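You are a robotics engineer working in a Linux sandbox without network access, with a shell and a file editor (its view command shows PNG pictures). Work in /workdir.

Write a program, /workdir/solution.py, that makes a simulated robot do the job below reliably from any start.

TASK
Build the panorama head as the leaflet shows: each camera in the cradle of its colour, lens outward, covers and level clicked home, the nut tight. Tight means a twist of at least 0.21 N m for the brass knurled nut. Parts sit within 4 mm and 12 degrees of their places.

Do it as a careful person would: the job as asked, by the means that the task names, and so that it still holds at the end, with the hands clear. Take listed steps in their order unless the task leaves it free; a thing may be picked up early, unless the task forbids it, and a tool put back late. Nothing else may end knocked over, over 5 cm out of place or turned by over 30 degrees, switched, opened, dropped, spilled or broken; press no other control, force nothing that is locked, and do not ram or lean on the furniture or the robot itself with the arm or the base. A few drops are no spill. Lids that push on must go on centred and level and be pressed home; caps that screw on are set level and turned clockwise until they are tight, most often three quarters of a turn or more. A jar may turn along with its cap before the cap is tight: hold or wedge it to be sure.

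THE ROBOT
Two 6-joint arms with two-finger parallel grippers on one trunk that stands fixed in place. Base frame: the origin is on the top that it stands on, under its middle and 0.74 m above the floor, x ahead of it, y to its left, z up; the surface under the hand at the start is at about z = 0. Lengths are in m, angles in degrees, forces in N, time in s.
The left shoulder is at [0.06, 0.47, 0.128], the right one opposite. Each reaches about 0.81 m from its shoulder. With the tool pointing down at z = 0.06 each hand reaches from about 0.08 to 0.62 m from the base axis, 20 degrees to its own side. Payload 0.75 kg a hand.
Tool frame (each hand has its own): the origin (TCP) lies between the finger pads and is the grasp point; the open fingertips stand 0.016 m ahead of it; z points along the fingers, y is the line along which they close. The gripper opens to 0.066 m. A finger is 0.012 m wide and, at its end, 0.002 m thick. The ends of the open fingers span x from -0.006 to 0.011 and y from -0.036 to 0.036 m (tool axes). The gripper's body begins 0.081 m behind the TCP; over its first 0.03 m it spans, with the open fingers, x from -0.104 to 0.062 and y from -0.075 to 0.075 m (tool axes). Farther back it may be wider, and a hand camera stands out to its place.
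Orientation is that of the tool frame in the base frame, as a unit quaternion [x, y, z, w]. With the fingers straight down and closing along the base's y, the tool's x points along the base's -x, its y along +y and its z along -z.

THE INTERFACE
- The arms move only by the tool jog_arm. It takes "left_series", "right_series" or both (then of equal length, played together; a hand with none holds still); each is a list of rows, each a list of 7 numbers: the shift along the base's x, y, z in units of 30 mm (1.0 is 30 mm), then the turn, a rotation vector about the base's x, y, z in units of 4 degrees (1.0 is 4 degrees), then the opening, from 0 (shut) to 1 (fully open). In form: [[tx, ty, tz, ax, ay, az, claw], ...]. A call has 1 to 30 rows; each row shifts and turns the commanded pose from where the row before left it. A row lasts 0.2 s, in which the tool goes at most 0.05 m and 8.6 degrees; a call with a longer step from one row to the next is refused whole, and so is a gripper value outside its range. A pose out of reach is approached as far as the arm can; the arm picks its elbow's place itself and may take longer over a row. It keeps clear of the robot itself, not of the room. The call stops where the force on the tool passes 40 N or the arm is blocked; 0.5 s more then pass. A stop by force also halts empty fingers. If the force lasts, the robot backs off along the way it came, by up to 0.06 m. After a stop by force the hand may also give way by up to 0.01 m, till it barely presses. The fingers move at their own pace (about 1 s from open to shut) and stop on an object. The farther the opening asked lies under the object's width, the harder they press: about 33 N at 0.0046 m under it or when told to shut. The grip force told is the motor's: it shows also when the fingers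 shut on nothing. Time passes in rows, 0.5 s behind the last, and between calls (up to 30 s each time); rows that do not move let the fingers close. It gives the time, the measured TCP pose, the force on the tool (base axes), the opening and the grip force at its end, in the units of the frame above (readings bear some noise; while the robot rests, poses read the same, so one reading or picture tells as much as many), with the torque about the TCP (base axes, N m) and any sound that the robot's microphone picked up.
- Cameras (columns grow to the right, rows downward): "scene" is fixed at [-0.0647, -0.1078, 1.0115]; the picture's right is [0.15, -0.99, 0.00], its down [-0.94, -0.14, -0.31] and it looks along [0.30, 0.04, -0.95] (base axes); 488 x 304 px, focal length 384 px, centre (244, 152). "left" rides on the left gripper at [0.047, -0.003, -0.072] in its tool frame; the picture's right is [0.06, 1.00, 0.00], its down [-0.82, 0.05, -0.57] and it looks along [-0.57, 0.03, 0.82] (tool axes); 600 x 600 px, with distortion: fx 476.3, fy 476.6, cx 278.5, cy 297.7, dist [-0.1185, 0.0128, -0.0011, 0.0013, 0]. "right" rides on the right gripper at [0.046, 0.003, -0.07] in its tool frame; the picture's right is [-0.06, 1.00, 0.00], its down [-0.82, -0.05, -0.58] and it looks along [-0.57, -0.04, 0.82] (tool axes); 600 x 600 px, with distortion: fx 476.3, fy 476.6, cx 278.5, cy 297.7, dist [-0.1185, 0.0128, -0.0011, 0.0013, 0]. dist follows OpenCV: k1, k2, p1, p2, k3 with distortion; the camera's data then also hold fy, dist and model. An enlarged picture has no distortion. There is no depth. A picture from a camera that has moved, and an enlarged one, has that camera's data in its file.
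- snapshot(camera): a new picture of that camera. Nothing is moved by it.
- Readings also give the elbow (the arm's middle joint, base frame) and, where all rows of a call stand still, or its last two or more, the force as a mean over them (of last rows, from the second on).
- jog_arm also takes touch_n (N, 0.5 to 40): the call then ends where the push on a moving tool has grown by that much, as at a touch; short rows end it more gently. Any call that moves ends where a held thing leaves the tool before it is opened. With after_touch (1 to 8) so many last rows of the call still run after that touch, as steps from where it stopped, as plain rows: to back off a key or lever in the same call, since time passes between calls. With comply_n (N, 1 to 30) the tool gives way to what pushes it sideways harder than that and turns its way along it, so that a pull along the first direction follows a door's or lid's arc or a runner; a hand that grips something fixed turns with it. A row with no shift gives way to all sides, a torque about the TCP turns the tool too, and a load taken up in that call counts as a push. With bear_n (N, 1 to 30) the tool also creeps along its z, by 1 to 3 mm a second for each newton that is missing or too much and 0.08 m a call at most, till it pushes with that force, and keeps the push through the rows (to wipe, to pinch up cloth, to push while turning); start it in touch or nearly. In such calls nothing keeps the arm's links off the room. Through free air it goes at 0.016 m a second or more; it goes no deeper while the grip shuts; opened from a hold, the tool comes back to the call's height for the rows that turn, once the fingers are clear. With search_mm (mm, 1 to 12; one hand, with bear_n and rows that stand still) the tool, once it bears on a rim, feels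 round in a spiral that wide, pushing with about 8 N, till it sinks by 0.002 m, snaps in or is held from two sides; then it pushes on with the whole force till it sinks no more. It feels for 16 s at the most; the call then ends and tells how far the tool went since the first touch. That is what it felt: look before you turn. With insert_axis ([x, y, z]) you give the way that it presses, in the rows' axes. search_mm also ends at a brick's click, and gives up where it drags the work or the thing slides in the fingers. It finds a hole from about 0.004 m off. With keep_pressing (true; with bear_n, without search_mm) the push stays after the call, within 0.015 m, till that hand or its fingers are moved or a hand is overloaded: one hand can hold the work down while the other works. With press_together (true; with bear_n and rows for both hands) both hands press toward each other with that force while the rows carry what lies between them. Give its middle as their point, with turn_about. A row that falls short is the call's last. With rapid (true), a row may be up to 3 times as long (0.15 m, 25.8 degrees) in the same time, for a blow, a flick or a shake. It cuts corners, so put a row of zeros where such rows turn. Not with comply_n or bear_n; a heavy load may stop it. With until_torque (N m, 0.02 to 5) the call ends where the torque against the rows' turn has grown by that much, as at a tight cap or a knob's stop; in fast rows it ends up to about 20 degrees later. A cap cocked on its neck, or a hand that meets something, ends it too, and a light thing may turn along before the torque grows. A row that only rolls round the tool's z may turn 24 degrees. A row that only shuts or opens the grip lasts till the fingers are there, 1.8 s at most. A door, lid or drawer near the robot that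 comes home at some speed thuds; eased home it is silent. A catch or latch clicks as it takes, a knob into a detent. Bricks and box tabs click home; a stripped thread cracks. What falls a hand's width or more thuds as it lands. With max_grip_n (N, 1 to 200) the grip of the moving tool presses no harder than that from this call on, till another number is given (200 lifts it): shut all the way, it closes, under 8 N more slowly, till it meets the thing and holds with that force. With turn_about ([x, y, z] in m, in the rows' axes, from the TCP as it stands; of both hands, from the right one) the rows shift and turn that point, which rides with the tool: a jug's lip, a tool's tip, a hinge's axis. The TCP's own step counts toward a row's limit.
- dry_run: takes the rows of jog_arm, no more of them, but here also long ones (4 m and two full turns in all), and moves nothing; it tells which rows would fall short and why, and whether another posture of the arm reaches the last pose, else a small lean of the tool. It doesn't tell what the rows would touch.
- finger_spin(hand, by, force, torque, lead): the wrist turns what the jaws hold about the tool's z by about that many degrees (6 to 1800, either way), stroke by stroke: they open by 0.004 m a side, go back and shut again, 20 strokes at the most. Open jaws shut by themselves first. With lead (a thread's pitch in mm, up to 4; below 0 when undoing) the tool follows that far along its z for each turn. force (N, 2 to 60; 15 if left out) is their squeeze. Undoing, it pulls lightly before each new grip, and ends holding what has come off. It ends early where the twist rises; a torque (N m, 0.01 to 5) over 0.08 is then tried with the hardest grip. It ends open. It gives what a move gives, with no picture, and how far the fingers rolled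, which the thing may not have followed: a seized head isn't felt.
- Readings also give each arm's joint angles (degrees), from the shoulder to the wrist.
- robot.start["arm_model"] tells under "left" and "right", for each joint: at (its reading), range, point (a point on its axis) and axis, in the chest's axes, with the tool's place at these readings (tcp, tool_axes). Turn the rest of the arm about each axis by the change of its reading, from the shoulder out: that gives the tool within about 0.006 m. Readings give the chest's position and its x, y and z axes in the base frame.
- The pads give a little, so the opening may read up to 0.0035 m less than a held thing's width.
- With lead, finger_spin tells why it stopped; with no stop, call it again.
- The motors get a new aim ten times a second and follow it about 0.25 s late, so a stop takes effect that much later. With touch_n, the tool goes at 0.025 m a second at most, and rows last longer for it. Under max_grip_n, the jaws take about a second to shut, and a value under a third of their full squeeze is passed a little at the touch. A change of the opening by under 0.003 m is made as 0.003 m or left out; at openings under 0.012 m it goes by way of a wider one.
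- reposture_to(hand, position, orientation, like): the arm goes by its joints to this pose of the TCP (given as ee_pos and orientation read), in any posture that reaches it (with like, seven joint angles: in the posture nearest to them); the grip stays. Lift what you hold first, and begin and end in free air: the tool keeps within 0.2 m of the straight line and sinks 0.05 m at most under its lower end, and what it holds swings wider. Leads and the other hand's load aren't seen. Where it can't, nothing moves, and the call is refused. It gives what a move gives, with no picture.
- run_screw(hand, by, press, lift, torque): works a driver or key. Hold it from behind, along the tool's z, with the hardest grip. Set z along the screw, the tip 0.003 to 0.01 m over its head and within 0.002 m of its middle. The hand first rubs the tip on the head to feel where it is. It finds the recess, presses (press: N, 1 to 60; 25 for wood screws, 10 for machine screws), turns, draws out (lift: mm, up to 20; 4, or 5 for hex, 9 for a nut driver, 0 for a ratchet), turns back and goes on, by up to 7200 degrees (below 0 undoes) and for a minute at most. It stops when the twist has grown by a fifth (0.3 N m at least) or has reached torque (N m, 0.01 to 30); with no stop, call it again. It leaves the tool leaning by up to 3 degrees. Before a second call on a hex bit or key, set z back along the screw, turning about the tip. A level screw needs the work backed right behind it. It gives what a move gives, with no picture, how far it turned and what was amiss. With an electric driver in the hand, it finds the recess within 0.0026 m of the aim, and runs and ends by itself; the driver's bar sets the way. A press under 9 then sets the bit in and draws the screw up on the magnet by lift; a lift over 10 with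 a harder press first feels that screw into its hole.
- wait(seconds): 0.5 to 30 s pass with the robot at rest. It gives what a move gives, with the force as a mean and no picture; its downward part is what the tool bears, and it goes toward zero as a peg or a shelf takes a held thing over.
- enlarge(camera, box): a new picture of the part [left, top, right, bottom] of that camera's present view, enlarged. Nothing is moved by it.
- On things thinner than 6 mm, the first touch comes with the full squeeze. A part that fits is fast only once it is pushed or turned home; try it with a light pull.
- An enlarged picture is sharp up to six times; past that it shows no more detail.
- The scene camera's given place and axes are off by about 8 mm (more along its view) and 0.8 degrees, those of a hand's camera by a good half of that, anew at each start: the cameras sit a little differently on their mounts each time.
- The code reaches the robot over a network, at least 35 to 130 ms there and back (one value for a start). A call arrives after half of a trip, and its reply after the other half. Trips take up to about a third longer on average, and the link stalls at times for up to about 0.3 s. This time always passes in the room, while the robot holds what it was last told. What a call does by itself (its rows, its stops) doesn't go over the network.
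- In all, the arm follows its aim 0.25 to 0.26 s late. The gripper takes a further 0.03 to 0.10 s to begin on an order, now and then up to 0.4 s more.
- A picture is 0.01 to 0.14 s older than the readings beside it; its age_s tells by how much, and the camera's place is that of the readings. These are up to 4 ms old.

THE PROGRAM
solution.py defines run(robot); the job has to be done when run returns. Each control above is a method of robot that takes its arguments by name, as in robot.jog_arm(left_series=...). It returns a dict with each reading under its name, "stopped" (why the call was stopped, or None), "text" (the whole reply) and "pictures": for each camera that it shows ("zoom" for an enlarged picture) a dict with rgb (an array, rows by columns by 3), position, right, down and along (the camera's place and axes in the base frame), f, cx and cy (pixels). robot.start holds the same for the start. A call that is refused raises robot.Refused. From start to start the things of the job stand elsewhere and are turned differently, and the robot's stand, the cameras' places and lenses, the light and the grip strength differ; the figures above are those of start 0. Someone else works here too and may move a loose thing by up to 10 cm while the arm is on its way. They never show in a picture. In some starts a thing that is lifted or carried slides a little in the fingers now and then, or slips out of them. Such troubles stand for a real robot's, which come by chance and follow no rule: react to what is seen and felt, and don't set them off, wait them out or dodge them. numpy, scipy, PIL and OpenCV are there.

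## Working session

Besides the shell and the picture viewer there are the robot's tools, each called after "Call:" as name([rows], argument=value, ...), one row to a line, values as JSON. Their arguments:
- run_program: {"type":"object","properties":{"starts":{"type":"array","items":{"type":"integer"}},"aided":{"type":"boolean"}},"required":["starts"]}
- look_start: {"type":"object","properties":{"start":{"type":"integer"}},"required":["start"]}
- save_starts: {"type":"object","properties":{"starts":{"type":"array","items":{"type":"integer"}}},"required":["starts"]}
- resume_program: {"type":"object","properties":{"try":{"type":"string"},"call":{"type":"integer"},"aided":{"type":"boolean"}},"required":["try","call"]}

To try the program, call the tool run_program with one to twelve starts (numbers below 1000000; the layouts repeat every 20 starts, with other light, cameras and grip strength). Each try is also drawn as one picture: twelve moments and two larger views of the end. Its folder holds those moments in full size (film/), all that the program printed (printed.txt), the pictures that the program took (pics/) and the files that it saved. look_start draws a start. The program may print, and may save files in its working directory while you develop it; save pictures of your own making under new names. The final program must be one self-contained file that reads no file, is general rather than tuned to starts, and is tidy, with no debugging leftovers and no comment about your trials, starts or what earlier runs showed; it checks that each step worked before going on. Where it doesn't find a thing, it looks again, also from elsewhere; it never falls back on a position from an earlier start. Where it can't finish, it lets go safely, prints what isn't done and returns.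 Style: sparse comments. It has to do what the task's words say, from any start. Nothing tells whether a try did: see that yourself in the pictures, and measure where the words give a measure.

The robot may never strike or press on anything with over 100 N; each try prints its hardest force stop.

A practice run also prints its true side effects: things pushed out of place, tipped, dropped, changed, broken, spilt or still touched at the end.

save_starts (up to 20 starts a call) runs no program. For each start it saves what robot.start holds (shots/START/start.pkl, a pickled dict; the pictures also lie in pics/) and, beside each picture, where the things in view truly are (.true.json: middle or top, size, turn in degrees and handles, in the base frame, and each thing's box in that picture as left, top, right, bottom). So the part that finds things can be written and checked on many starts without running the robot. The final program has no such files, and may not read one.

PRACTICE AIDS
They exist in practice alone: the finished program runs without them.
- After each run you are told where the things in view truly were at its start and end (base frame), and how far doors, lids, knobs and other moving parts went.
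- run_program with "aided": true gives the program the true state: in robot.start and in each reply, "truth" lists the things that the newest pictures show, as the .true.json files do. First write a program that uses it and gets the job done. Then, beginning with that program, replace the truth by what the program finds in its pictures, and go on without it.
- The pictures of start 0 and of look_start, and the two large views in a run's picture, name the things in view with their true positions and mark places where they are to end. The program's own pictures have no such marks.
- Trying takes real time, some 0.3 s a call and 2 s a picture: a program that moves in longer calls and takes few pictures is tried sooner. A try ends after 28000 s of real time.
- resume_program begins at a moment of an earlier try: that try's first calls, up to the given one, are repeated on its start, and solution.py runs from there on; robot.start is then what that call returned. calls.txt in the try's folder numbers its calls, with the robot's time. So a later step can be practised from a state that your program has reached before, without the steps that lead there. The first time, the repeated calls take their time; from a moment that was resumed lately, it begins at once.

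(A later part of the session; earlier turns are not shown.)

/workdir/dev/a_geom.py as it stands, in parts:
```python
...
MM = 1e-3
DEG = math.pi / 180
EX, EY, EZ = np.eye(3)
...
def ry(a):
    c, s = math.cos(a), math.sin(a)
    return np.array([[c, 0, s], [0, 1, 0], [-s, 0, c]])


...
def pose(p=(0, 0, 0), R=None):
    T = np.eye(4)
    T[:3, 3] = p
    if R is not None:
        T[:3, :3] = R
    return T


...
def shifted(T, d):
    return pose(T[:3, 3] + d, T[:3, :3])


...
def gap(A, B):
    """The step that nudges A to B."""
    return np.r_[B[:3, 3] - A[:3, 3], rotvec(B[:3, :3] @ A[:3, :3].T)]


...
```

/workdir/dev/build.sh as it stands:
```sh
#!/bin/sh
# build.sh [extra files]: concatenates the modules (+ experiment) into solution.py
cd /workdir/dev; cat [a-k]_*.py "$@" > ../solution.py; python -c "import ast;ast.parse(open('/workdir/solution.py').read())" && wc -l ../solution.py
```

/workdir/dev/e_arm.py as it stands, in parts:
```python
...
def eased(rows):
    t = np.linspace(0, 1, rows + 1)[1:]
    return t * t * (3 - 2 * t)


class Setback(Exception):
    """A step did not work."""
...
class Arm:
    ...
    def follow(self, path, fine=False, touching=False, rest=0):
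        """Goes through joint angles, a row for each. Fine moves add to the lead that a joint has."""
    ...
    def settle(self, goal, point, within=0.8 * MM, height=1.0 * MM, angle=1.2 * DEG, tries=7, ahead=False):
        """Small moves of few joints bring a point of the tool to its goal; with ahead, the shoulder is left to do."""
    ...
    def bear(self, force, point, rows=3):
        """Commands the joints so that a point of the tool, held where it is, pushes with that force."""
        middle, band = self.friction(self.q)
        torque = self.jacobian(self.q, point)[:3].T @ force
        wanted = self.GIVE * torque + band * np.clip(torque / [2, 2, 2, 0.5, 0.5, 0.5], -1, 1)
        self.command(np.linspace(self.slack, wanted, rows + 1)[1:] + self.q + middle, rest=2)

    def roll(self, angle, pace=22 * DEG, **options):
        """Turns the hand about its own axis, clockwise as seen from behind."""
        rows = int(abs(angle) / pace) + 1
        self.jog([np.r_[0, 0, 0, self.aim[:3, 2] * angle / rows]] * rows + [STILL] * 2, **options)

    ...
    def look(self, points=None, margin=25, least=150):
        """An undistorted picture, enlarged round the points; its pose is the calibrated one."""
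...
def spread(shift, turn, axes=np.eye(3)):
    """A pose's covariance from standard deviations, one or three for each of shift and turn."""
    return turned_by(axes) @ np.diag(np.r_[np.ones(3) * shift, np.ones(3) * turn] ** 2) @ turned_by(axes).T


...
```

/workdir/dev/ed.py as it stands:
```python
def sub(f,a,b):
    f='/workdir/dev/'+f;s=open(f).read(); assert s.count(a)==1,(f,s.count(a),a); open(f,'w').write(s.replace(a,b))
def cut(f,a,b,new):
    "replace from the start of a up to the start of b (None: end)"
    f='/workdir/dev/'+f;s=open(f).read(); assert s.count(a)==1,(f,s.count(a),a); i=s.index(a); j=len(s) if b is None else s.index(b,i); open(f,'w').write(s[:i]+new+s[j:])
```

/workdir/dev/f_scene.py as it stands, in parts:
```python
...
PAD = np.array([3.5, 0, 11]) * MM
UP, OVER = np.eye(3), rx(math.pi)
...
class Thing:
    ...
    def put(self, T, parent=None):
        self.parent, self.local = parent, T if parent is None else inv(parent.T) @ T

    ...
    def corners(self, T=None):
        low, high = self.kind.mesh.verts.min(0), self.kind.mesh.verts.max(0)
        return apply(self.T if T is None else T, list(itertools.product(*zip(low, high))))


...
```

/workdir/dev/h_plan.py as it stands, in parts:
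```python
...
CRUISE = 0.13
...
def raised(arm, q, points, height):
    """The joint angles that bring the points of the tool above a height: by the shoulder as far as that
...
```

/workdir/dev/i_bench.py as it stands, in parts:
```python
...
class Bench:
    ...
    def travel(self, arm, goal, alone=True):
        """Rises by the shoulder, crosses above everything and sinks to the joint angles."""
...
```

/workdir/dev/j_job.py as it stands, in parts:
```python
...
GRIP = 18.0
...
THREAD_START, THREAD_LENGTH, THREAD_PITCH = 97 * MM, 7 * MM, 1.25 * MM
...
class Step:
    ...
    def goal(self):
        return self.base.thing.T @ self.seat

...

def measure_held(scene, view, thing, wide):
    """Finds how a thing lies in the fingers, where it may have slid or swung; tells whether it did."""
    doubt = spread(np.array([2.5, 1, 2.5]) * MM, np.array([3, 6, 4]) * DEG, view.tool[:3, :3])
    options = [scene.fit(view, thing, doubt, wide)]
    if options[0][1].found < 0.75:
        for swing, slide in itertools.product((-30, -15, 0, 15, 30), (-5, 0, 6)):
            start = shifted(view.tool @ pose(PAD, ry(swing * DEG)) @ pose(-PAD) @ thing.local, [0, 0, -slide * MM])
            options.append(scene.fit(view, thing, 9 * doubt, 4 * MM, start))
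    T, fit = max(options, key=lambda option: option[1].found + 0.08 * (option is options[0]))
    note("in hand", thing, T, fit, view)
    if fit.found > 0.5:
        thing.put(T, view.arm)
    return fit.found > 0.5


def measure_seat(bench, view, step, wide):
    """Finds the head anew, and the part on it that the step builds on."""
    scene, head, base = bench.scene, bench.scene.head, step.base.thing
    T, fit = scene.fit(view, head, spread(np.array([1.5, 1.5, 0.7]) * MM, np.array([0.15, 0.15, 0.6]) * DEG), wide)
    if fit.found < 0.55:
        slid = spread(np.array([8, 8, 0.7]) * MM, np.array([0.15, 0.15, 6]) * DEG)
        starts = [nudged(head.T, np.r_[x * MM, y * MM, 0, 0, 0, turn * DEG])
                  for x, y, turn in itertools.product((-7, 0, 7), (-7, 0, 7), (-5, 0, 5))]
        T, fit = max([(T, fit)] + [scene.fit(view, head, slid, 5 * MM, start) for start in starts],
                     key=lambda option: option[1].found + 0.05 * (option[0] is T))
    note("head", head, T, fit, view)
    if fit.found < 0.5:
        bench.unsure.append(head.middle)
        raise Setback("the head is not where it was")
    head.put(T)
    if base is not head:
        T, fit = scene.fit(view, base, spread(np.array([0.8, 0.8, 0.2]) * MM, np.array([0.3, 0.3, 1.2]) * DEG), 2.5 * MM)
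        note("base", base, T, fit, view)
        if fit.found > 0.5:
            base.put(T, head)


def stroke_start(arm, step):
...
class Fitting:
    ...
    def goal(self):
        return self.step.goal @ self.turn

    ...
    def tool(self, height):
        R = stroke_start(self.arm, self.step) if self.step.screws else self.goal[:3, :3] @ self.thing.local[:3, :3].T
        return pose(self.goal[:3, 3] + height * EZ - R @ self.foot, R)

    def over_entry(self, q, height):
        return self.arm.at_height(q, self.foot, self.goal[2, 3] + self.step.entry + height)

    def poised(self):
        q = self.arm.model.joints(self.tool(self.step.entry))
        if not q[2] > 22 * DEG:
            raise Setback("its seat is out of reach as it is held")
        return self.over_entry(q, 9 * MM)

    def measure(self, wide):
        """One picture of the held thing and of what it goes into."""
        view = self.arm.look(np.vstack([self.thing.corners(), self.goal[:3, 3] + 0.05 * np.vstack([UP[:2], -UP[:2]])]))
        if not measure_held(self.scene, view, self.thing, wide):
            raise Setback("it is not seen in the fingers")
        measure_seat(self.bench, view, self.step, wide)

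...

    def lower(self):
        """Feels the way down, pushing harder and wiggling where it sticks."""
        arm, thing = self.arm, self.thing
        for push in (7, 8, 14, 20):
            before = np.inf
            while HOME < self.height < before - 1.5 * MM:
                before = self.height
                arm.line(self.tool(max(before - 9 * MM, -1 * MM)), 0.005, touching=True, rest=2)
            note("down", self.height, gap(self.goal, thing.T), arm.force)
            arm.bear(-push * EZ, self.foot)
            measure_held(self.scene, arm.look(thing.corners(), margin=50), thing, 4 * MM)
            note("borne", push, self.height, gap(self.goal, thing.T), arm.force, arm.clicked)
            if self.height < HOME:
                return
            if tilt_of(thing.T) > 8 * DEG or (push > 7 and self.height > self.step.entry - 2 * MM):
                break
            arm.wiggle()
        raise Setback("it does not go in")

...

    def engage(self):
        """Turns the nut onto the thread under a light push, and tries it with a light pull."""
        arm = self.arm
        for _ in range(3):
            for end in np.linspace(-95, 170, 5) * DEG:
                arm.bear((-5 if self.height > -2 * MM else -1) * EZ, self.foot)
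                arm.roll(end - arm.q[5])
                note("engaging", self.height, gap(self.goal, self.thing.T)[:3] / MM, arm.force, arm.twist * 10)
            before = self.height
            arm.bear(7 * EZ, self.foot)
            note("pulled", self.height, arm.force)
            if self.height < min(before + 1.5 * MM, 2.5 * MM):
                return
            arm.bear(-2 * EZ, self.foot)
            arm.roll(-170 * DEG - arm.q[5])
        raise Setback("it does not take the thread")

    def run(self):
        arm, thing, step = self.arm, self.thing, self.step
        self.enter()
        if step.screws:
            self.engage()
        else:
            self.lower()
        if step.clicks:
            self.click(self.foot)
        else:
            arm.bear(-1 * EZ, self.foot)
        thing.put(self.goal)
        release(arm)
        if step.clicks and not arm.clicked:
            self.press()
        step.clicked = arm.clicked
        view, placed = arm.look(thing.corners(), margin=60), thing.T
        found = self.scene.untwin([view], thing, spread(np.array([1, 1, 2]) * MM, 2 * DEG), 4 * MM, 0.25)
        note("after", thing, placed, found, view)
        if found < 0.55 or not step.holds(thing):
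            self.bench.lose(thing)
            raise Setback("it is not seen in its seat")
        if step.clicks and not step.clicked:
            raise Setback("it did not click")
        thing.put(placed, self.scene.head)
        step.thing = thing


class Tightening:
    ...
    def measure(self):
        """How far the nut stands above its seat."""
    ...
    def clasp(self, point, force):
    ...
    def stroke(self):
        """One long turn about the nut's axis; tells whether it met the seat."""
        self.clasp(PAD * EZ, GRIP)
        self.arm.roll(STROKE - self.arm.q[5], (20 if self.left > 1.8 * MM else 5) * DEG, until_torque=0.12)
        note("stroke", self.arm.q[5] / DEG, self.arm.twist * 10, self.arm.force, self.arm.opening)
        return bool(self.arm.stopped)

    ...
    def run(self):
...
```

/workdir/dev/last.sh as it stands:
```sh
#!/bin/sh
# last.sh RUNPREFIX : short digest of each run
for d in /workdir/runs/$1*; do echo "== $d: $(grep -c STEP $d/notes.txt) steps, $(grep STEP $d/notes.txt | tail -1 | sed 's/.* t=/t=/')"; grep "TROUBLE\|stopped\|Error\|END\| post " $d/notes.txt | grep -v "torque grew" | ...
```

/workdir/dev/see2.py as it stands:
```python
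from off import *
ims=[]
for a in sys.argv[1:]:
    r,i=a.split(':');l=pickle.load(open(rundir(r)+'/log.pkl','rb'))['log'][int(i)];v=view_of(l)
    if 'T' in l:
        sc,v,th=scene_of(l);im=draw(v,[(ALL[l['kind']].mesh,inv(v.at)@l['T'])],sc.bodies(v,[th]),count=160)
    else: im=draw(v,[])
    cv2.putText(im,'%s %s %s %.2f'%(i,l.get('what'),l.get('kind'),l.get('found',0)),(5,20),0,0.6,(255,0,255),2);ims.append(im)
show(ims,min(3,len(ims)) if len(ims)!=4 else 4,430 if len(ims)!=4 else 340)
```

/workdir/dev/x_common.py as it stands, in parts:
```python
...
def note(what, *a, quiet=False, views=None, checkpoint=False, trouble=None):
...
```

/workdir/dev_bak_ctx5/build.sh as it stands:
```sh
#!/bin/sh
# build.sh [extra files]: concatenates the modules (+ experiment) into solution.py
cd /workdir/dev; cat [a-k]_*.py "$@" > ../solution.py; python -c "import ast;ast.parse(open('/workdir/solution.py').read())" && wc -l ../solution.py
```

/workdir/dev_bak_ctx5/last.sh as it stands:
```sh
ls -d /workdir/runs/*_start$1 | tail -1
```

```bash
cd /workdir; sed -n '/^ 14[0-9] /p;/^ 15[0-9] /p;/^ 17[0-9] /p;/^ 18[0-9] /p' runs/027_start8/notes.txt | cut -c1-120 | head -42; echo; awk '$1>=440 && $1<=475' runs/027_start8/notes.txt | cut -c1-120 | head -24; echo; awk '$1>=420 && $1<=490' runs/027_start2/notes.txt | grep "aimed\|entered\|engag\|pulled\|in hand\|TROU" | cut -c1-110
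```

```text
 140 grip 20.9mm 22.0mm
 144 in hand #36 level found 0.86/200 [ 0.4 -0.6 -0.3 -0.2 -0.5 -0.1]
 144 head #37 head found 0.00/0 [-0.  0. -0.  0. -0. -0.]
 144 TROUBLE Setback('the head is not where it was')
 144 STEP the level 2 t=318 cpu=48
 154 stock 3 0.60 #38..40
 154 shows head 0.94 [-0.  -0.5  0.1 -0.  -0.   0. ]
 154 shows clamp 0.96 [ 0.5 -1.1  0.2 -0.2  0.  -0. ]
 154 shows cell 0.91 [ 0.4 -0.6 -0.5 -0.3  0.1 -0. ]
 154 shows nut 0.70 [ 0.9 -0.9  0.3 -0.1  0.1  0. ]
 154 shows cover 0.96 [ 0.6 -0.9 -0.1  0.6 -0.2 -0.2]
 154 stock taken True
 158 in hand #41 level found 0.90/201 [-0.  -0.  -0.   0.   0.1  0. ]
 158 head #42 head found 0.00/0 [-0. -0. -0.  0.  0.  0.]
 158 TROUBLE Setback('the head is not where it was')
 158 STEP the level 3 t=353 cpu=50
 172 in hand #46 level found 0.91/196 [ 0.2  0.6 -2.6  0.8  0.2  0.1]
 172 head #47 head found 0.00/0 [-0.  0. -0. -0.  0. -0.]
 172 TROUBLE Setback('the head is not where it was')
 172 STEP the level 4 t=389 cpu=52
 182 stock 3 0.60 #48..50
 182 shows head 0.95 [ 0.1 -0.   0.2 -0.  -0.  -0. ]
 182 shows clamp 0.96 [ 0.2  0.   0.2 -0.  -0.   0. ]
 182 shows cell 0.91 [ 0.  -0.1  0.4 -0.1 -0.1 -0. ]
 182 shows nut 0.75 [ 0.2 -0.1  0.2 -0.1 -0.  -0. ]
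 182 shows cover 0.96 [ 0.2  0.   0.1  0.  -0.1  0. ]
 182 stock taken True
 186 in hand #51 level found 0.84/198 [-0.  -0.4 -3.2 -0.6 -0.1  0. ]
 189 set down [-0.7 -0.7  0.6 -0.1  0.1 -0.1] [ 0.9 -2.5  7.2]

 442 twins cover lead 0.55 1.48/0.93 0.78/0.93
 442 after #125 cover found 0.93/0 [-0.2 -0.5  0.3  0.1  0.  -0.4]
 442 STEP the red camera's cover 1 t=874 cpu=67
 442 PLAN the red camera's cover right 0.99 False 7.39 42.0mm
 445 twins cover lead 0.29 1.26/0.97 0.82/0.97
 445 inspect #126 cover found 0.97/0 [-0.3  0.5  0.  -1.5  0.2  0.1]
 446 approach [-0.  -0.9  2.6  0.2 -0.1 -0.1] [0.1 0.6 2. ]
 447 approach [-0.6  1.3  2.6  0.3 -0.1 -0.2] [0.6 2.  2.9]
 448 settled 0.41 [ 0.1 -0.1  0.4 -0.1 -0.1  0.4] [0.3 1.2 2.4]
 449 grip 41.5mm 42.0mm
 453 in hand #127 cover found 0.92/165 [-0.3  0.5  0.2  0.6  0.4  0.4]
 453 head #128 head found 0.82/105 [ 0.1  0.1 -0.1 -0.   0.   0.1]
 453 base #129 red camera found 0.31/55 [-0.4 -0.3  0.   0.  -0.   0.2]
 455 in hand #130 cover found 0.46/160 [ 0.  -0.  -0.1  0.  -0.8 -0. ]
 455 TROUBLE Setback('it is not seen in the fingers')
 455 STEP the red camera's cover 2 t=902 cpu=68
 459 in hand #131 cover found 0.86/165 [ 0.   0.   0.   0.1 -0.1 -0. ]
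 459 head #132 head found 0.80/96 [ 0.  -0.2 -0.2  0.   0.  -0. ]
 459 base #133 red camera found 0.26/53 [-0.5 -0.1  0.   0.  -0.1 -0.1]
 461 in hand #134 cover found 0.63/168 [ 0.  -0.   0.3 -0.2  1.1  0.2]
 461 head #135 head found 0.80/107 [-0.   0.1  0.2 -0.   0.  -0. ]
 461 base #136 red camera found 0.68/40 [-0.4  1.3 -0.  -0.1 -0.1  1.7]
 469 aimed 1.52 19.8mm [-0.2  0.7 19.8  0.9  1.2 -0.2]
 470 entered 9.4mm [ 0.1 -1.7  9.4 -0.2  1.6 -0.3] [-1.8 -1.8  1.5]

 420 aimed 3.74 10.4mm [ 1.3  1.5 10.4  0.6  0.7 88. ]
 421 entered 8.2mm [ 1.7  1.9  8.2  0.7  0.8 88. ] [0.9 1.7 1.4]
 423 engaging 0.4mm [1.1 0.4 0.4] [1.3 3.5 6. ] 0.67
 425 engaging -0.0mm [ 0.8 -0.2 -0. ] [-0.8 -3.1  1.8] 0.14
 427 engaging -0.4mm [ 0.1 -0.1 -0.4] [-0.5 -1.6  6.9] 0.29
 429 engaging -0.9mm [-0.5  0.7 -0.9] [-1.6 -2.6  7.9] 0.49
 431 engaging -1.7mm [ 0.3  1.4 -1.7] [1.9 3.5 9.4] 0.40
 432 pulled 3.3mm [-0.9 -1.  -7.9]
 436 engaging 2.6mm [2.4 0.1 2.6] [-1.5 -4.   6.1] 0.41
 438 engaging 2.2mm [ 0.7 -1.7  2.2] [-4.6 -7.8  2.9] -19.2mm
 440 engaging 1.8mm [-1.7 -0.7  1.8] [-3.7 -5.8  1.9] 0.19
 442 engaging 1.5mm [-1.5  1.8  1.5] [1.5 2.5 4.4] 0.38
 444 engaging 1.1mm [0.8 2.9 1.1] [ 0.1 -0.6  4.9] 0.70
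 445 pulled 3.5mm [ -3.7  -6.7 -13.7]
 449 engaging 2.3mm [ 3.2 -0.5  2.3] [ 0.1 -1.4  8.1] 0.49
 451 engaging 1.5mm [ 0.8 -2.6  1.5] [-4.8 -8.   5.7] 0.30
 453 engaging 0.5mm [-2.  -1.2  0.5] [1.8 4.7 9.5] 0.19
 455 engaging 0.3mm [-2.1  2.4  0.3] [3.5 5.9 7.9] 0.69
 457 engaging -0.5mm [ 1.   3.4 -0.5] [1.7 2.1 4.8] 0.49
 458 pulled 4.7mm [ -1.6  -3.4 -11.7]
 460 TROUBLE Setback('it does not take the thread')
 465 in hand #131 nut found 0.95/119 [-0.   0.3 -4.4  5.3 -5.6 -0.1]
 467 in hand #134 nut found 0.97/119 [-0.1 -0.  -0.1  0.1  0.1  0. ]
 472 aimed 0.83 16.5mm [ 0.3  0.6 16.5  0.3 -7.8 88. ]
 473 entered 6.8mm [ 0.1 -0.4  6.8 -0.3 -6.3 88.2] [-1.3 -2.2 -0.4]
 475 engaging 3.0mm [-1.6  1.1  3. ] [ 5.2 11.2  6.6] 0.59
 477 engaging -1.5mm [ 0.9 -0.3 -1.5] [ 9.6 12.5  3.3] 0.51
 479 engaging -2.4mm [-0.3 -0.7 -2.4] [1.8 2.8 4.5] 0.77
 481 engaging -2.6mm [-0.9  0.6 -2.6] [ 2.1  3.7 -4. ] 0.20
 483 engaging -2.9mm [ 0.3  1.7 -2.9] [ 1.9  1.5 -6.5] 0.60
 484 pulled -2.6mm [  3.5   6.2 -12.5]
```

```bash
cd /workdir/dev; python see2.py 027_start8:37 027_start8:130 027_start8:136 027_start2:131 2>&1 | tail -3; sed -n '/^def fit_pose/,$p' d_fit.py
```

```text
def fit_pose(view, members, T, prior, others=(), reaches=(16, 8, 4, 3), count=500, start=None):
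    """Fits a rigid group of (mesh, offset) to the picture; T and prior are the pose's belief."""
    belief, T = T, T if start is None else start
    H, pull, found, n = np.zeros((6, 6)), np.zeros(6), 0.0, 0
    for reach in reaches:
        bodies = [(mesh, T @ offset) for mesh, offset in members]
        backdrop = Backdrop(bodies + list(others))
        whole = sum(mesh.radius for mesh, _ in members)
        parts = [contour(view, mesh, at, backdrop, count * mesh.radius / whole) for mesh, at in bodies]
        for part, (_, offset) in zip(parts, members):
            part.points = apply(offset, part.points)
        c = Contour(*(np.concatenate(v) for v in zip(*(vars(p).values() for p in parts))))
        n = len(c.uv)
        if n < 8:
            return Fit(T, np.zeros((6, 6)), np.zeros(6), 0.0, n)
        score, offsets = edge_scores(view, c, reach)
        rows = np.arange(n)
        for spread in reach * np.array([0.7, 0.5, 0.35, 0.25]):
            X = apply(T, c.points)
            misses = offsets - ((view.project(X) - c.uv) * c.normal).sum(1)[:, None]
            weights = score / (1 + (misses / spread) ** 2) ** 2
            best = weights.argmax(1)
            miss, weight = misses[rows, best], weights[rows, best]
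            J = pixel_rows(view, X, c.normal, T[:3, 3])
            noise = (0.4 + 0.2 * spread + 0.06 * MM * view.f / X[:, 2]) * math.sqrt(max(1, n / 40))
            weighted = J.T * (weight / noise ** 2)
            H, pull = weighted @ J, weighted @ miss
            step = np.linalg.solve(H + prior, pull + prior @ gap(T, belief))
            T, pull = nudged(T, step), pull - H @ step
        play = (0.15 if len(members) == 1 else 0.6) * MM
        close = np.abs(miss - J @ step) < 1.3 + play * view.f / X[:, 2]
        found = float(np.mean(close & (score[rows, best] > 0.12)))
    return Fit(T, H, pull, found, n)
```

View /workdir/pics/a.png

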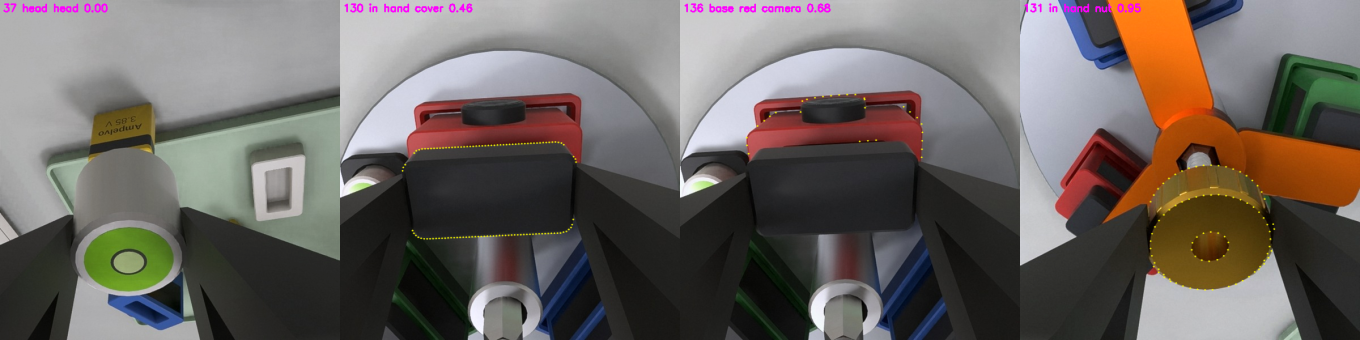

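```bash
cd /workdir/dev; python - <<'E'
from ed import *
f='j_job.py'
cut(f,"def measure_held(scene, view, thing, wide):","def measure_seat(",'''def measure_held(scene, view, thing, wide, enough=0.75):
    """Finds how a thing lies in the fingers, where it may have slid or swung; tells whether it was seen."""
    doubt = spread(np.array([2.5, 1, 2.5]) * MM, np.array([3, 6, 4]) * DEG, view.tool[:3, :3])
    options = [scene.fit(view, thing, doubt, wide)]
    if options[0][1].found < enough:
        for swing, slide in itertools.product((-30, -15, 0, 15, 30), (-5, 0, 6)):
            start = shifted(view.tool @ pose(PAD, ry(swing * DEG)) @ pose(-PAD) @ thing.local, [0, 0, -slide * MM])
            options.append(scene.fit(view, thing, 9 * doubt, 4 * MM, start))
    T, fit = max(options, key=lambda option: option[1].found + 0.1 * (option is options[0]))
    note("in hand", thing, T, fit, view)
    if seen := fit.found > min(0.5, enough):
        thing.put(T, view.arm)
    return seen


''')
sub(f,'''    """Finds the head anew, and the part on it that the step builds on."""''','''    """Finds the head anew, and the part on it that the step builds on; tells whether they were in view."""''')
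sub(f,'''    if fit.found < 0.55:
        slid =''','''    if fit.points < 25:
        return False
    if fit.found < 0.55:
        slid =''')
sub(f,'''            base.put(T, head)
''','''            base.put(T, head)
    return True
''')
cut(f,"    def measure(self, wide):","    def lower(self):",'''    def measure(self, wide, enough):
        """One picture of the held thing and of what it goes into; tells whether that was in view."""
        view = self.arm.look(np.vstack([self.thing.corners(), self.goal[:3, 3] + 0.05 * np.vstack([UP[:2], -UP[:2]])]))
        if not measure_held(self.scene, view, self.thing, wide, enough):
            raise Setback("it is not seen in the fingers")
        return measure_seat(self.bench, view, self.step, wide)

    def enter(self):
        """Aims from just above, and then sinks by the shoulder alone, which keeps the aim."""
        arm, thing, entry = self.arm, self.thing, self.step.entry
        self.bench.travel(arm, raised(arm, self.poised(), thing.corners(thing.local), CRUISE))
        if not self.measure(5 * MM, 0.75):
            arm.follow(arm.q + np.outer(eased(6), 0.6 * (self.poised() - arm.q)))
            self.measure(5 * MM, 0.4)
        arm.follow(arm.q + np.outer(eased(10), self.poised() - arm.q))
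        if not self.measure(2.5 * MM, 0.4):
            raise Setback("its seat is not in view")
        worst = arm.settle(self.tool(entry), self.foot, 0.5 * MM, ahead=True, tries=8)
        note("aimed", worst, self.height, gap(self.goal, thing.T))
        arm.clicked, arm.way_out = False, self.tool(entry + 6 * MM)
        for depth in (5 * MM, 4 * MM):
            if self.height > entry - 1.5 * MM:
                arm.follow([self.over_entry(arm.q, h) for h in np.linspace(self.height - entry, -depth, 7)[1:]],
                           fine=True, touching=True, rest=2)
                note("entered", self.height, gap(self.goal, thing.T), arm.force)

''')
sub(f,"measure_held(self.scene, arm.look(thing.corners(), margin=50), thing, 4 * MM)","measure_held(self.scene, arm.look(thing.corners(), margin=50), thing, 4 * MM, 0.6)")
cut(f,"    def engage(self):","    def run(self):\n        arm, thing, step",'''    def engage(self):
        """Turns the nut onto the thread under a light push."""
        for end in np.linspace(-95, 165, 5) * DEG:
            self.arm.bear((-5 if self.height > -1.5 * MM else -1) * EZ, self.foot)
            self.arm.roll(end - self.arm.q[5])
            note("engaging", self.height, gap(self.goal, self.thing.T)[:3] / MM, self.arm.force, self.arm.twist * 10)
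        if self.height > 3.5 * MM:
            raise Setback("it does not take the thread")

''')
sub(f,'''        self.clasp(PAD * EZ, GRIP)
''','''        self.clasp(PAD * EZ, GRIP)
        if self.left > THREAD_LENGTH - 1 * MM:
            self.arm.bear(-4 * EZ, PAD)
''')
E
sh build.sh x_common.py
```

```text
2526 ../solution.py
```

Call:
run_program(starts=[1,18,19,13,9,3], aided=true)

```text
start 1: the program ran to its end; ended at 1080 s after 588 calls; force stops 0; side effects: none; picture: runs/028_start1/film.png
truly, at the start (base frame, m): round steel head middle [0.318, 0.0, 0.052], turned -90.0 degrees; red mini camera middle [0.204, 0.217, 0.026], turned -69.0 degrees; yellow power cell middle [0.31, 0.248, 0.021], turned 118.0 degrees; green mini camera middle [0.463, 0.282, 0.022], turned -82.0 degrees; yellow power cell middle [0.226, 0.144, 0.015], turned -57.0 degrees; blue mini camera middle [0.36, 0.28, 0.026], turned 69.0 degrees; yellow power cell middle [0.275, 0.233, 0.021], turned 99.0 degrees; silver spacer tube middle [0.298, -0.164, 0.033], turned -63.0 degrees; orange three-armed clamp middle [0.384, -0.235, 0.013], turned -90.0 degrees; black cell cover middle [0.273, -0.225, 0.011], turned -156.0 degrees; black cell cover middle [0.011, -0.24, 0.007], turned 71.0 degrees; black cell cover middle [0.111, -0.236, 0.007], turned -125.0 degrees; brass knurled nut middle [0.301, -0.306, 0.012], turned -69.0 degrees; white bubble level middle [0.238, -0.118, 0.011], turned -133.0 degrees; green camera tray middle [0.317, 0.235, 0.007], turned -78.0 degrees; green clamp parts tray middle [0.318, -0.235, 0.005], turned -90.0 degrees
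truly, at the end (base frame, m): round steel head middle [0.318, 0.0, 0.052], turned -90.0 degrees; red mini camera middle [0.264, 0.001, 0.036], turned -90.0 degrees; yellow power cell middle [0.345, -0.043, 0.05], turned -150.0 degrees; green mini camera middle [0.346, -0.047, 0.036], turned 30.0 degrees; blue mini camera middle [0.346, 0.048, 0.036], turned 150.0 degrees; yellow power cell middle [0.344, 0.046, 0.05], turned -30.0 degrees; silver spacer tube middle [0.317, 0.0, 0.043], turned -44.0 degrees; orange three-armed clamp middle [0.306, 0.0, 0.081], turned -91.0 degrees; black cell cover middle [0.344, -0.044, 0.065], turned -149.0 degrees; black cell cover middle [0.344, 0.046, 0.065], turned -30.0 degrees; black cell cover middle [0.267, 0.001, 0.065], turned 90.0 degrees; brass knurled nut middle [0.318, 0.0, 0.098], turned 58.0 degrees; white bubble level middle [0.285, -0.057, 0.025], turned 177.0 degrees; towel middle [0.301, 0.515, 0.029], its own corners [[0.396, 0.472, 0.005], [0.363, 0.564, 0.001], [0.217, 0.523, 0.001], [0.258, 0.459, 0.001]], 29% lying open; teal t-shirt middle [0.307, -0.556, 0.032], its own corners (two of the hem, then the upper outer ends) [[0.293, -0.471, 0.002], [0.311, -0.548, 0.001], [0.209, -0.604, 0.001], [0.381, -0.499, 0.001]], the middle of its top edge [0.279, -0.646, 0.002], 21% lying open; green clamp parts tray middle [0.318, -0.235, 0.005], turned -90.0 degrees
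The panorama head is built.

start 18: the program ran to its end; ended at 1582 s after 811 calls; force stops 0; side effects: none; picture: runs/028_start18/film.png
truly, at the start (base frame, m): round steel head middle [0.368, 0.0, 0.052], turned -90.0 degrees; red mini camera middle [0.27, 0.293, 0.026], turned -118.0 degrees; yellow power cell middle [0.305, 0.217, 0.021], turned -10.0 degrees; green mini camera middle [0.45, 0.287, 0.026], turned -82.0 degrees; yellow power cell middle [0.421, 0.202, 0.021], turned 20.0 degrees; blue mini camera middle [0.537, 0.132, 0.022], turned 88.0 degrees; yellow power cell middle [0.251, 0.174, 0.021], turned -137.0 degrees; silver spacer tube middle [0.338, -0.169, 0.033], turned -90.0 degrees; orange three-armed clamp middle [0.434, -0.235, 0.013], turned -90.0 degrees; black cell cover middle [0.324, -0.244, 0.011], turned 35.0 degrees; black cell cover middle [0.263, -0.308, 0.011], turned -173.0 degrees; black cell cover middle [0.21, -0.246, 0.007], turned -116.0 degrees; brass knurled nut middle [0.448, -0.118, 0.01], turned 71.0 degrees; white bubble level middle [0.408, -0.321, 0.015], turned 147.0 degrees; green camera tray middle [0.368, 0.235, 0.007], turned -90.0 degrees; green clamp parts tray middle [0.368, -0.235, 0.005], turned -90.0 degrees
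truly, at the end (base frame, m): round steel head middle [0.345, 0.007, 0.052], turned -95.0 degrees; red mini camera middle [0.289, 0.011, 0.036], turned -95.0 degrees; yellow power cell middle [0.292, 0.011, 0.05], turned 85.0 degrees; green mini camera middle [0.368, -0.044, 0.036], turned 25.0 degrees; yellow power cell middle [0.366, -0.041, 0.05], turned 26.0 degrees; blue mini camera middle [0.377, 0.052, 0.036], turned 146.0 degrees; yellow power cell middle [0.375, 0.05, 0.05], turned 146.0 degrees; silver spacer tube middle [0.344, 0.006, 0.043], turned -17.0 degrees; black cell cover middle [0.292, 0.011, 0.065], turned -94.0 degrees; teal t-shirt middle [0.357, -0.556, 0.032], its own corners (two of the hem, then the upper outer ends) [[0.343, -0.471, 0.002], [0.361, -0.548, 0.001], [0.259, -0.604, 0.001], [0.431, -0.499, 0.001]], the middle of its top edge [0.329, -0.646, 0.002], 21% lying open; green clamp parts tray middle [0.368, -0.235, 0.005], turned -90.0 degrees; green camera tray middle [0.368, 0.235, 0.007], turned -90.0 degrees
Not done: the clamp, the nut, tightening the nut

start 19: the program ran to its end; ended at 1058 s after 580 calls; force stops 0; side effects: none; picture: runs/028_start19/film.png
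truly, at the start (base frame, m): round steel head middle [0.368, 0.05, 0.052], turned -90.0 degrees; red mini camera middle [0.269, 0.311, 0.026], turned -75.0 degrees; yellow power cell middle [0.229, 0.293, 0.021], turned 120.0 degrees; green mini camera middle [0.338, 0.325, 0.026], turned 67.0 degrees; yellow power cell middle [0.41, 0.368, 0.021], turned 17.0 degrees; blue mini camera middle [0.429, 0.314, 0.026], turned 68.0 degrees; yellow power cell middle [0.256, 0.222, 0.021], turned 67.0 degrees; silver spacer tube middle [0.517, -0.153, 0.029], turned -164.0 degrees; orange three-armed clamp middle [0.434, -0.185, 0.013], turned -90.0 degrees; black cell cover middle [0.517, -0.213, 0.007], turned -96.0 degrees; black cell cover middle [0.252, -0.139, 0.011], turned -76.0 degrees; black cell cover middle [0.212, -0.298, 0.007], turned 3.0 degrees; brass knurled nut middle [0.352, -0.302, 0.01], turned 40.0 degrees; white bubble level middle [0.414, -0.272, 0.015], turned 94.0 degrees; green camera tray middle [0.356, 0.29, 0.007], turned -75.0 degrees; green clamp parts tray middle [0.368, -0.185, 0.005], turned -90.0 degrees
truly, at the end (base frame, m): round steel head middle [0.368, 0.05, 0.052], turned -90.0 degrees; red mini camera middle [0.314, 0.05, 0.036], turned -90.0 degrees; yellow power cell middle [0.317, 0.05, 0.05], turned 90.0 degrees; green mini camera middle [0.395, 0.002, 0.036], turned 30.0 degrees; yellow power cell middle [0.395, 0.095, 0.05], turned -29.0 degrees; blue mini camera middle [0.396, 0.098, 0.036], turned 150.0 degrees; yellow power cell middle [0.394, 0.004, 0.05], turned 30.0 degrees; silver spacer tube middle [0.368, 0.05, 0.043], turned -120.0 degrees; orange three-armed clamp middle [0.356, 0.05, 0.081], turned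 -90.0 degrees; black cell cover middle [0.395, 0.095, 0.065], turned -31.0 degrees; black cell cover middle [0.317, 0.05, 0.065], turned 89.0 degrees; black cell cover middle [0.394, 0.004, 0.065], turned 30.0 degrees; brass knurled nut middle [0.368, 0.05, 0.098], turned 166.0 degrees; white bubble level middle [0.335, -0.007, 0.025], turned 106.0 degrees; teal t-shirt middle [0.358, -0.506, 0.032], its own corners (two of the hem, then the upper outer ends) [[0.343, -0.42, 0.002], [0.361, -0.498, 0.001], [0.259, -0.554, 0.001], [0.431, -0.449, 0.001]], the middle of its top edge [0.33, -0.596, 0.002], 21% lying open; towel middle [0.351, 0.565, 0.029], its own corners [[0.446, 0.522, 0.005], [0.412, 0.615, 0.001], [0.267, 0.573, 0.001], [0.308, 0.509, 0.001]], 29% lying open
The panorama head is built.

start 13: the program ran to its end; ended at 1357 s after 704 calls; force stops 0; side effects: none; picture: runs/028_start13/film.png
truly, at the start (base frame, m): round steel head middle [0.367, -0.028, 0.052], turned -94.0 degrees; red mini camera middle [0.208, 0.224, 0.026], turned -136.0 degrees; yellow power cell middle [0.282, 0.279, 0.021], turned -81.0 degrees; green mini camera middle [0.315, 0.19, 0.026], turned -36.0 degrees; yellow power cell middle [0.464, 0.201, 0.017], turned -87.0 degrees; blue mini camera middle [0.39, 0.238, 0.026], turned -91.0 degrees; yellow power cell middle [0.39, 0.138, 0.023], turned -91.0 degrees; silver spacer tube middle [0.288, -0.219, 0.033], turned -90.0 degrees; orange three-armed clamp middle [0.384, -0.285, 0.013], turned -90.0 degrees; black cell cover middle [0.244, -0.205, 0.011], turned -96.0 degrees; black cell cover middle [0.135, -0.298, 0.007], turned 30.0 degrees; black cell cover middle [0.021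, -0.291, 0.007], turned -53.0 degrees; brass knurled nut middle [0.288, -0.351, 0.012], turned -90.0 degrees; white bubble level middle [0.288, -0.285, 0.015], turned -90.0 degrees; green camera tray middle [0.308, 0.198, 0.007], turned -91.0 degrees; green clamp parts tray middle [0.318, -0.285, 0.005], turned -90.0 degrees
truly, at the end (base frame, m): round steel head middle [0.367, -0.028, 0.052], turned -94.0 degrees; red mini camera middle [0.313, -0.024, 0.036], turned -94.0 degrees; yellow power cell middle [0.39, -0.074, 0.05], turned -154.0 degrees; green mini camera middle [0.391, -0.077, 0.036], turned 26.0 degrees; yellow power cell middle [0.316, -0.025, 0.05], turned 86.0 degrees; blue mini camera middle [0.398, 0.017, 0.036], turned 146.0 degrees; yellow power cell middle [0.397, 0.015, 0.05], turned -34.0 degrees; silver spacer tube middle [0.368, -0.029, 0.043], turned -101.0 degrees; orange three-armed clamp middle [0.372, -0.039, 0.081], turned 26.0 degrees; black cell cover middle [0.316, -0.024, 0.065], turned -94.0 degrees; black cell cover middle [0.39, -0.074, 0.065], turned 26.0 degrees; black cell cover middle [0.397, 0.014, 0.065], turned 146.0 degrees; brass knurled nut middle [0.367, -0.028, 0.098], turned 129.0 degrees; white bubble level middle [0.33, -0.083, 0.025], turned -28.0 degrees; towel middle [0.301, 0.465, 0.029], its own corners [[0.396, 0.422, 0.005], [0.363, 0.514, 0.001], [0.217, 0.473, 0.001], [0.258, 0.409, 0.001]], 29% lying open; green clamp parts tray middle [0.318, -0.285, 0.005], turned -90.0 degrees
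The panorama head is built.

start 9: the program ran to its end; ended at 770 s after 407 calls; force stops 1, the hardest at 40 N; side effects: pn cover2 is still touched; picture: runs/028_start9/film.png
truly, at the start (base frame, m): round steel head middle [0.368, 0.0, 0.052], turned -90.0 degrees; red mini camera middle [0.264, 0.27, 0.026], turned -66.0 degrees; yellow power cell middle [0.37, 0.226, 0.021], turned -150.0 degrees; green mini camera middle [0.388, 0.301, 0.026], turned -103.0 degrees; yellow power cell middle [0.31, 0.116, 0.017], turned 174.0 degrees; blue mini camera middle [0.457, 0.316, 0.026], turned 172.0 degrees; yellow power cell middle [0.512, 0.249, 0.017], turned 75.0 degrees; silver spacer tube middle [0.302, -0.265, 0.033], turned 0.0 degrees; orange three-armed clamp middle [0.361, -0.164, 0.013], turned 86.0 degrees; black cell cover middle [0.4, -0.285, 0.011], turned -14.0 degrees; black cell cover middle [0.192, -0.316, 0.007], turned 57.0 degrees; black cell cover middle [0.214, -0.225, 0.007], turned -16.0 degrees; brass knurled nut middle [0.223, -0.166, 0.008], turned -23.0 degrees; white bubble level middle [0.347, -0.282, 0.015], turned 72.0 degrees; green camera tray middle [0.361, 0.243, 0.007], turned -89.0 degrees; green clamp parts tray middle [0.368, -0.234, 0.005], turned 0.0 degrees
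truly, at the end (base frame, m): round steel head middle [0.349, -0.001, 0.052], turned -84.0 degrees; red mini camera middle [0.293, -0.008, 0.036], turned -84.0 degrees; yellow power cell middle [0.297, -0.008, 0.05], turned -84.0 degrees; green mini camera middle [0.38, -0.046, 0.036], turned 36.0 degrees; yellow power cell middle [0.37, 0.045, 0.05], turned 156.0 degrees; blue mini camera middle [0.371, 0.048, 0.036], turned 156.0 degrees; yellow power cell middle [0.379, -0.043, 0.05], turned 36.0 degrees; silver spacer tube middle [0.349, -0.001, 0.043], turned 29.0 degrees; orange three-armed clamp middle [0.361, -0.164, 0.013], turned 86.0 degrees; black cell cover middle [0.37, 0.046, 0.065], turned 156.0 degrees; black cell cover middle [0.378, -0.042, 0.076], turned 37.0 degrees; brass knurled nut middle [0.223, -0.166, 0.008], turned -23.0 degrees; white bubble level middle [0.322, -0.062, 0.025], turned 143.0 degrees; green clamp parts tray middle [0.368, -0.234, 0.005], turned 0.0 degrees; towel middle [0.351, 0.515, 0.029], its own corners [[0.446, 0.472, 0.005], [0.413, 0.565, 0.001], [0.267, 0.523, 0.001], [0.308, 0.459, 0.001]], 29% lying open; panorama head leaflet middle [0.626, 0.001, 0.133], turned -89.0 degrees
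Not done: the green camera's cover, the red camera's cover, the clamp, the nut, tightening the nut

start 3: the program ran to its end; ended at 1007 s after 557 calls; force stops 0; side effects: none; picture: runs/028_start3/film.png
truly, at the start (base frame, m): round steel head middle [0.318, 0.05, 0.052], turned -90.0 degrees; red mini camera middle [0.241, 0.314, 0.026], turned -86.0 degrees; yellow power cell middle [0.374, 0.202, 0.021], turned 150.0 degrees; green mini camera middle [0.312, 0.312, 0.026], turned -118.0 degrees; yellow power cell middle [0.205, 0.249, 0.021], turned 95.0 degrees; blue mini camera middle [0.279, 0.245, 0.026], turned 96.0 degrees; yellow power cell middle [0.37, 0.255, 0.021], turned 177.0 degrees; silver spacer tube middle [0.288, -0.119, 0.033], turned -90.0 degrees; orange three-armed clamp middle [0.384, -0.185, 0.013], turned -90.0 degrees; black cell cover middle [0.28, -0.212, 0.011], turned -54.0 degrees; black cell cover middle [0.159, -0.16, 0.007], turned 50.0 degrees; black cell cover middle [0.036, -0.231, 0.007], turned 134.0 degrees; brass knurled nut middle [0.357, -0.301, 0.01], turned -158.0 degrees; white bubble level middle [0.435, -0.067, 0.011], turned 143.0 degrees; green camera tray middle [0.323, 0.278, 0.007], turned -86.0 degrees; green clamp parts tray middle [0.318, -0.185, 0.005], turned -90.0 degrees
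truly, at the end (base frame, m): round steel head middle [0.318, 0.05, 0.052], turned -90.0 degrees; red mini camera middle [0.264, 0.051, 0.036], turned -90.0 degrees; yellow power cell middle [0.267, 0.051, 0.05], turned -91.0 degrees; green mini camera middle [0.346, 0.002, 0.036], turned 30.0 degrees; blue mini camera middle [0.346, 0.097, 0.036], turned 150.0 degrees; yellow power cell middle [0.345, 0.094, 0.05], turned 150.0 degrees; silver spacer tube middle [0.319, 0.05, 0.043], turned -98.0 degrees; orange three-armed clamp middle [0.306, 0.05, 0.081], turned -90.0 degrees; black cell cover middle [0.345, 0.005, 0.065], turned -150.0 degrees; black cell cover middle [0.266, 0.051, 0.065], turned 89.0 degrees; black cell cover middle [0.345, 0.095, 0.065], turned 150.0 degrees; brass knurled nut middle [0.318, 0.05, 0.098], turned -48.0 degrees; white bubble level middle [0.285, -0.007, 0.025], turned 168.0 degrees; teal t-shirt middle [0.307, -0.506, 0.032], its own corners (two of the hem, then the upper outer ends) [[0.293, -0.421, 0.002], [0.311, -0.498, 0.001], [0.209, -0.554, 0.001], [0.381, -0.449, 0.001]], the middle of its top edge [0.279, -0.596, 0.002], 21% lying open; towel middle [0.301, 0.565, 0.029], its own corners [[0.396, 0.522, 0.005], [0.363, 0.614, 0.001], [0.217, 0.573, 0.001], [0.258, 0.509, 0.001]], 29% lying open; green camera tray middle [0.323, 0.278, 0.007], turned -86.0 degrees
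The panorama head is built.
```

```bash
cd /workdir; sh dev/last.sh 028
```

```text
== /workdir/runs/028_start1: 18 steps, t=923 cpu=61
 382 TROUBLE Setback('the fingers did not close on it')
 401 TROUBLE Setback('the fingers did not close on it')
 421 TROUBLE Setback('the fingers did not close on it')
 588 END 
== /workdir/runs/028_start13: 22 steps, t=1283 cpu=85
 419 TROUBLE Setback('the fingers did not close on it')
 436 TROUBLE Setback('the fingers did not close on it')
 457 TROUBLE Setback('the fingers did not close on it')
 501 TROUBLE Setback('it is not seen in its seat')
 551 TROUBLE Setback('it was not found')
 664   ~ stopped in row 25 (right hand): the held thing left the tool; the commanded pose is now the measured one
 664 TROUBLE Setback('the right arm was stopped: stopped in row 25 (right hand): the held thing left the tool; the commanded pose is now the measured 
 704 END 
== /workdir/runs/028_start18: 25 steps, t=1503 cpu=125
  74 post 13.2mm [-35.   0.   0.] [ 0.6  0.2  1.2 -0.   0.2  0.3]
 479   ~ stopped in row 8 (right hand): the held thing left the tool; the commanded pose is now the measured one
 479 TROUBLE Setback('the right arm was stopped: stopped in row 8 (right hand): the held thing left the tool; the commanded pose is now the measured o
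 499   ~ stopped in row 26 (right hand): the held thing left the tool; the commanded pose is now the measured one
 499 TROUBLE Setback('the right arm was stopped: stopped in row 26 (right hand): the held thing left the tool; the commanded pose is now the measured 
 551 TROUBLE Setback('it was not found')
 579 TROUBLE Setback('it was not found')
 608 TROUBLE Setback('it was not found')
 636 TROUBLE Setback('it was not found')
 665 TROUBLE Setback('it was not found')
 693 TROUBLE Setback('it was not found')
 722 TROUBLE Setback('it was not found')
 750 TROUBLE Setback('it was not found')
 779 TROUBLE Setback('it was not found')
== /workdir/runs/028_start19: 18 steps, t=905 cpu=67
 580 END 
== /workdir/runs/028_start3: 16 steps, t=864 cpu=49
 557 END 
== /workdir/runs/028_start9: 24 steps, t=755 cpu=43
  70 post 13.2mm [-35.   0.   0.] [ 0.3  0.5 -1.7  0.1  0.  -0.2]
 325   ~ stopped in row 1 (left hand): the force on the tool passed its limit at 40 N (the readings are from after the stop); the commanded pose is no
 325 TROUBLE Setback('the left arm was stopped: stopped in row 1 (left hand): the force on the tool passed its limit at 40 N (the readings are from af
 378 TROUBLE Setback('it does not go in')
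 381 TROUBLE Setback('it cannot be fitted as it is held')
 383 TROUBLE Setback('it cannot be fitted as it is held')
 385 TROUBLE Setback('there is nowhere to put it down')
 387 TROUBLE Setback('there is nowhere to put it down')
 389 TROUBLE Setback('there is nowhere to put it down')
 391 TROUBLE Setback('there is nowhere to put it down')
 393 TROUBLE Setback('there is nowhere to put it down')
 395 TROUBLE Setback('there is nowhere to put it down')
 397 TROUBLE Setback('there is nowhere to put it down')
 399 TROUBLE Setback('there is nowhere to put it down')
```

```bash
cd /workdir; awk '$1>=312 && $1<=386' runs/028_start9/notes.txt | grep -v "twins\|approach\|shows" | cut -c1-125
```

```text
 314 in hand #84 cell found 0.93/191 [-0.2  0.1 -0.1  0.3 -0.1 -0.1]
 314 head #85 head found 0.87/157 [ 0.  -0.5  0.1  0.  -0.  -0.1]
 314 base #86 red camera found 0.90/124 [-0.5  0.1  0.1  0.  -0.  -0. ]
 316 in hand #87 cell found 0.97/194 [ 0.   0.2 -0.2  1.   0.2  0.5]
 316 head #88 head found 0.89/103 [-0.5 -0.1  0.   0.  -0.   0. ]
 316 base #89 red camera found 0.96/74 [ 0.   0.   0.  -0.  -0.1 -0.1]
 318 aimed 0.97 28.9mm [ 0.4 -0.9 28.9  0.3 -0.1 -0. ]
 319 entered 19.9mm [-0.3  0.7 19.9  1.4  0.2 -0.3] [-2.5  4.5 -0.8]
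 321 down 2.0mm [ 0.9 -1.6  2.  -0.2 -0.  -0.1] [ 3.4 -3.3  1. ]
 323 in hand #90 cell found 0.95/139 [-0.4 -0.1  0.3 -0.1  0.4  0. ]
 323 borne 7 0.9mm [ 0.2 -1.6  0.9 -0.3  0.5 -0. ] [-2.1  4.3  8. ] False
 325   ~ stopped in row 1 (left hand): the force on the tool passed its limit at 40 N (the readings are from after the stop);
 325 TROUBLE Setback('the left arm was stopped: stopped in row 1 (left hand): the force on the tool passed its limit at 40 N 
 325 STEP the red camera's cell 2 t=620 cpu=40
 328 STEP the blue camera's cover 1 t=626 cpu=40
 328 PLAN the blue camera's cover right 2.30 False 12.80 42.0mm
 333 inspect #91 cover found 0.98/0 [ 0.9  0.6 -0.1  0.4  1.3  0.4]
 339 settled 0.90 [ 0.  -0.6 -0.9 -0.1  0.5  0.1] [0.1 0.7 2.2]
 340 grip 41.4mm 42.0mm
 344 in hand #92 cover found 0.99/173 [-0.3  0.3 -0.   0.6 -0.2 -0.1]
 344 head #93 head found 0.78/98 [ 0.5 -0.5  0.6  0.3 -0.1 -0.2]
 344 base #94 blue camera found 0.67/121 [-0.  -0.1 -0.  -0.1  0.   0.4]
 346 in hand #95 cover found 0.98/173 [-0.   0.   0.  -0.1 -0.2 -0.2]
 346 head #96 head found 0.65/113 [-0.2  0.2  0.   0.   0.   0. ]
 346 base #97 blue camera found 0.61/101 [ 0.3  0.  -0.1  0.   0.  -0. ]
 346 aimed 0.97 20.9mm [ 1.   0.7 20.9  0.9 -1.2  0. ]
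 347 entered 4.5mm [ 0.1 -0.3  4.5 -0.5 -0.4 -0. ] [-3.3 -5.6 -0.2]
 348 down 1.6mm [-0.1  0.3  1.6  0.  -0.4  0.1] [ 6.1 10.   2.2]
 350 in hand #98 cover found 0.97/161 [-0.2 -0.4  0.3 -1.2  0.6  0. ]
 350 borne 7 0.5mm [-0.1 -0.7  0.5 -1.3 -0.   0.1] [1.6 3.1 9.4] False
 351   ~ heard: snap None
 351 pushed 12 [ 5.3  8.8 16.1] True 58.2mm
 355 after #99 cover found 0.96/0 [ 0.   0.1 -0.5  0.2  0.1  0. ]
 355 STEP the green camera's cover 1 t=674 cpu=41
 355 PLAN the green camera's cover right 0.45 False 1.00 42.0mm
 358 inspect #100 cover found 0.68/0 [0.7 0.6 0.1 0.2 0.9 0.3]
 361 settled 0.69 [-0.4 -0.   0.7  0.  -0.2 -0. ] [0.9 1.2 2.6]
 362 grip 41.4mm 42.0mm
 366 in hand #101 cover found 0.95/167 [-0.5 -0.2  0.   0.9  0.7 -0.2]
 366 head #102 head found 0.91/131 [-0.   0.6 -0.5  0.1  0.1  0.1]
 366 base #103 green camera found 0.83/112 [-0.4 -0.4  0.1  0.  -0.1  0.6]
 368 in hand #104 cover found 0.78/167 [ 0.1  0.1 -0.1 -0.2 -0.4 -0.1]
 368 head #105 head found 0.82/108 [-0.  -0.   0.3  0.   0.   0.1]
 368 base #106 green camera found 0.86/63 [-0.  -0.1 -0.   0.  -0.  -0. ]
 373 aimed 0.69 17.9mm [ 0.3  0.6 17.9  0.1 -1.  -0.1]
 374 entered 9.9mm [-0.4 -0.   9.9 -0.7 -0.5 -0.1] [1.2 1.7 2.3]
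 375 entered 4.2mm [-1.1 -1.2  4.2 -1.3 -0.  -0. ] [-0.4  0.1  1.6]
 376 down 0.9mm [-0.8  0.2  0.9  0.4 -0.2 -0. ] [5.8 7.6 2.4]
 378 in hand #107 cover found 0.56/153 [-0.8 -1.1  3.3  8.1 20.9  2.1]
 378 borne 7 3.7mm [-1.4 -0.7  3.7  8.6 21.   2. ] [ 3.4  4.1 12.8] False
 378 TROUBLE Setback('it does not go in')
 378 STEP the green camera's cover 2 t=715 cpu=42
 381 TROUBLE Setback('it cannot be fitted as it is held')
 381 STEP the green camera's cover 3 t=721 cpu=42
 383 TROUBLE Setback('it cannot be fitted as it is held')
 383 STEP the green camera's cover 4 t=725 cpu=42
 385 TROUBLE Setback('there is nowhere to put it down')
 385 STEP the green camera's cover 5 t=728 cpu=42
```

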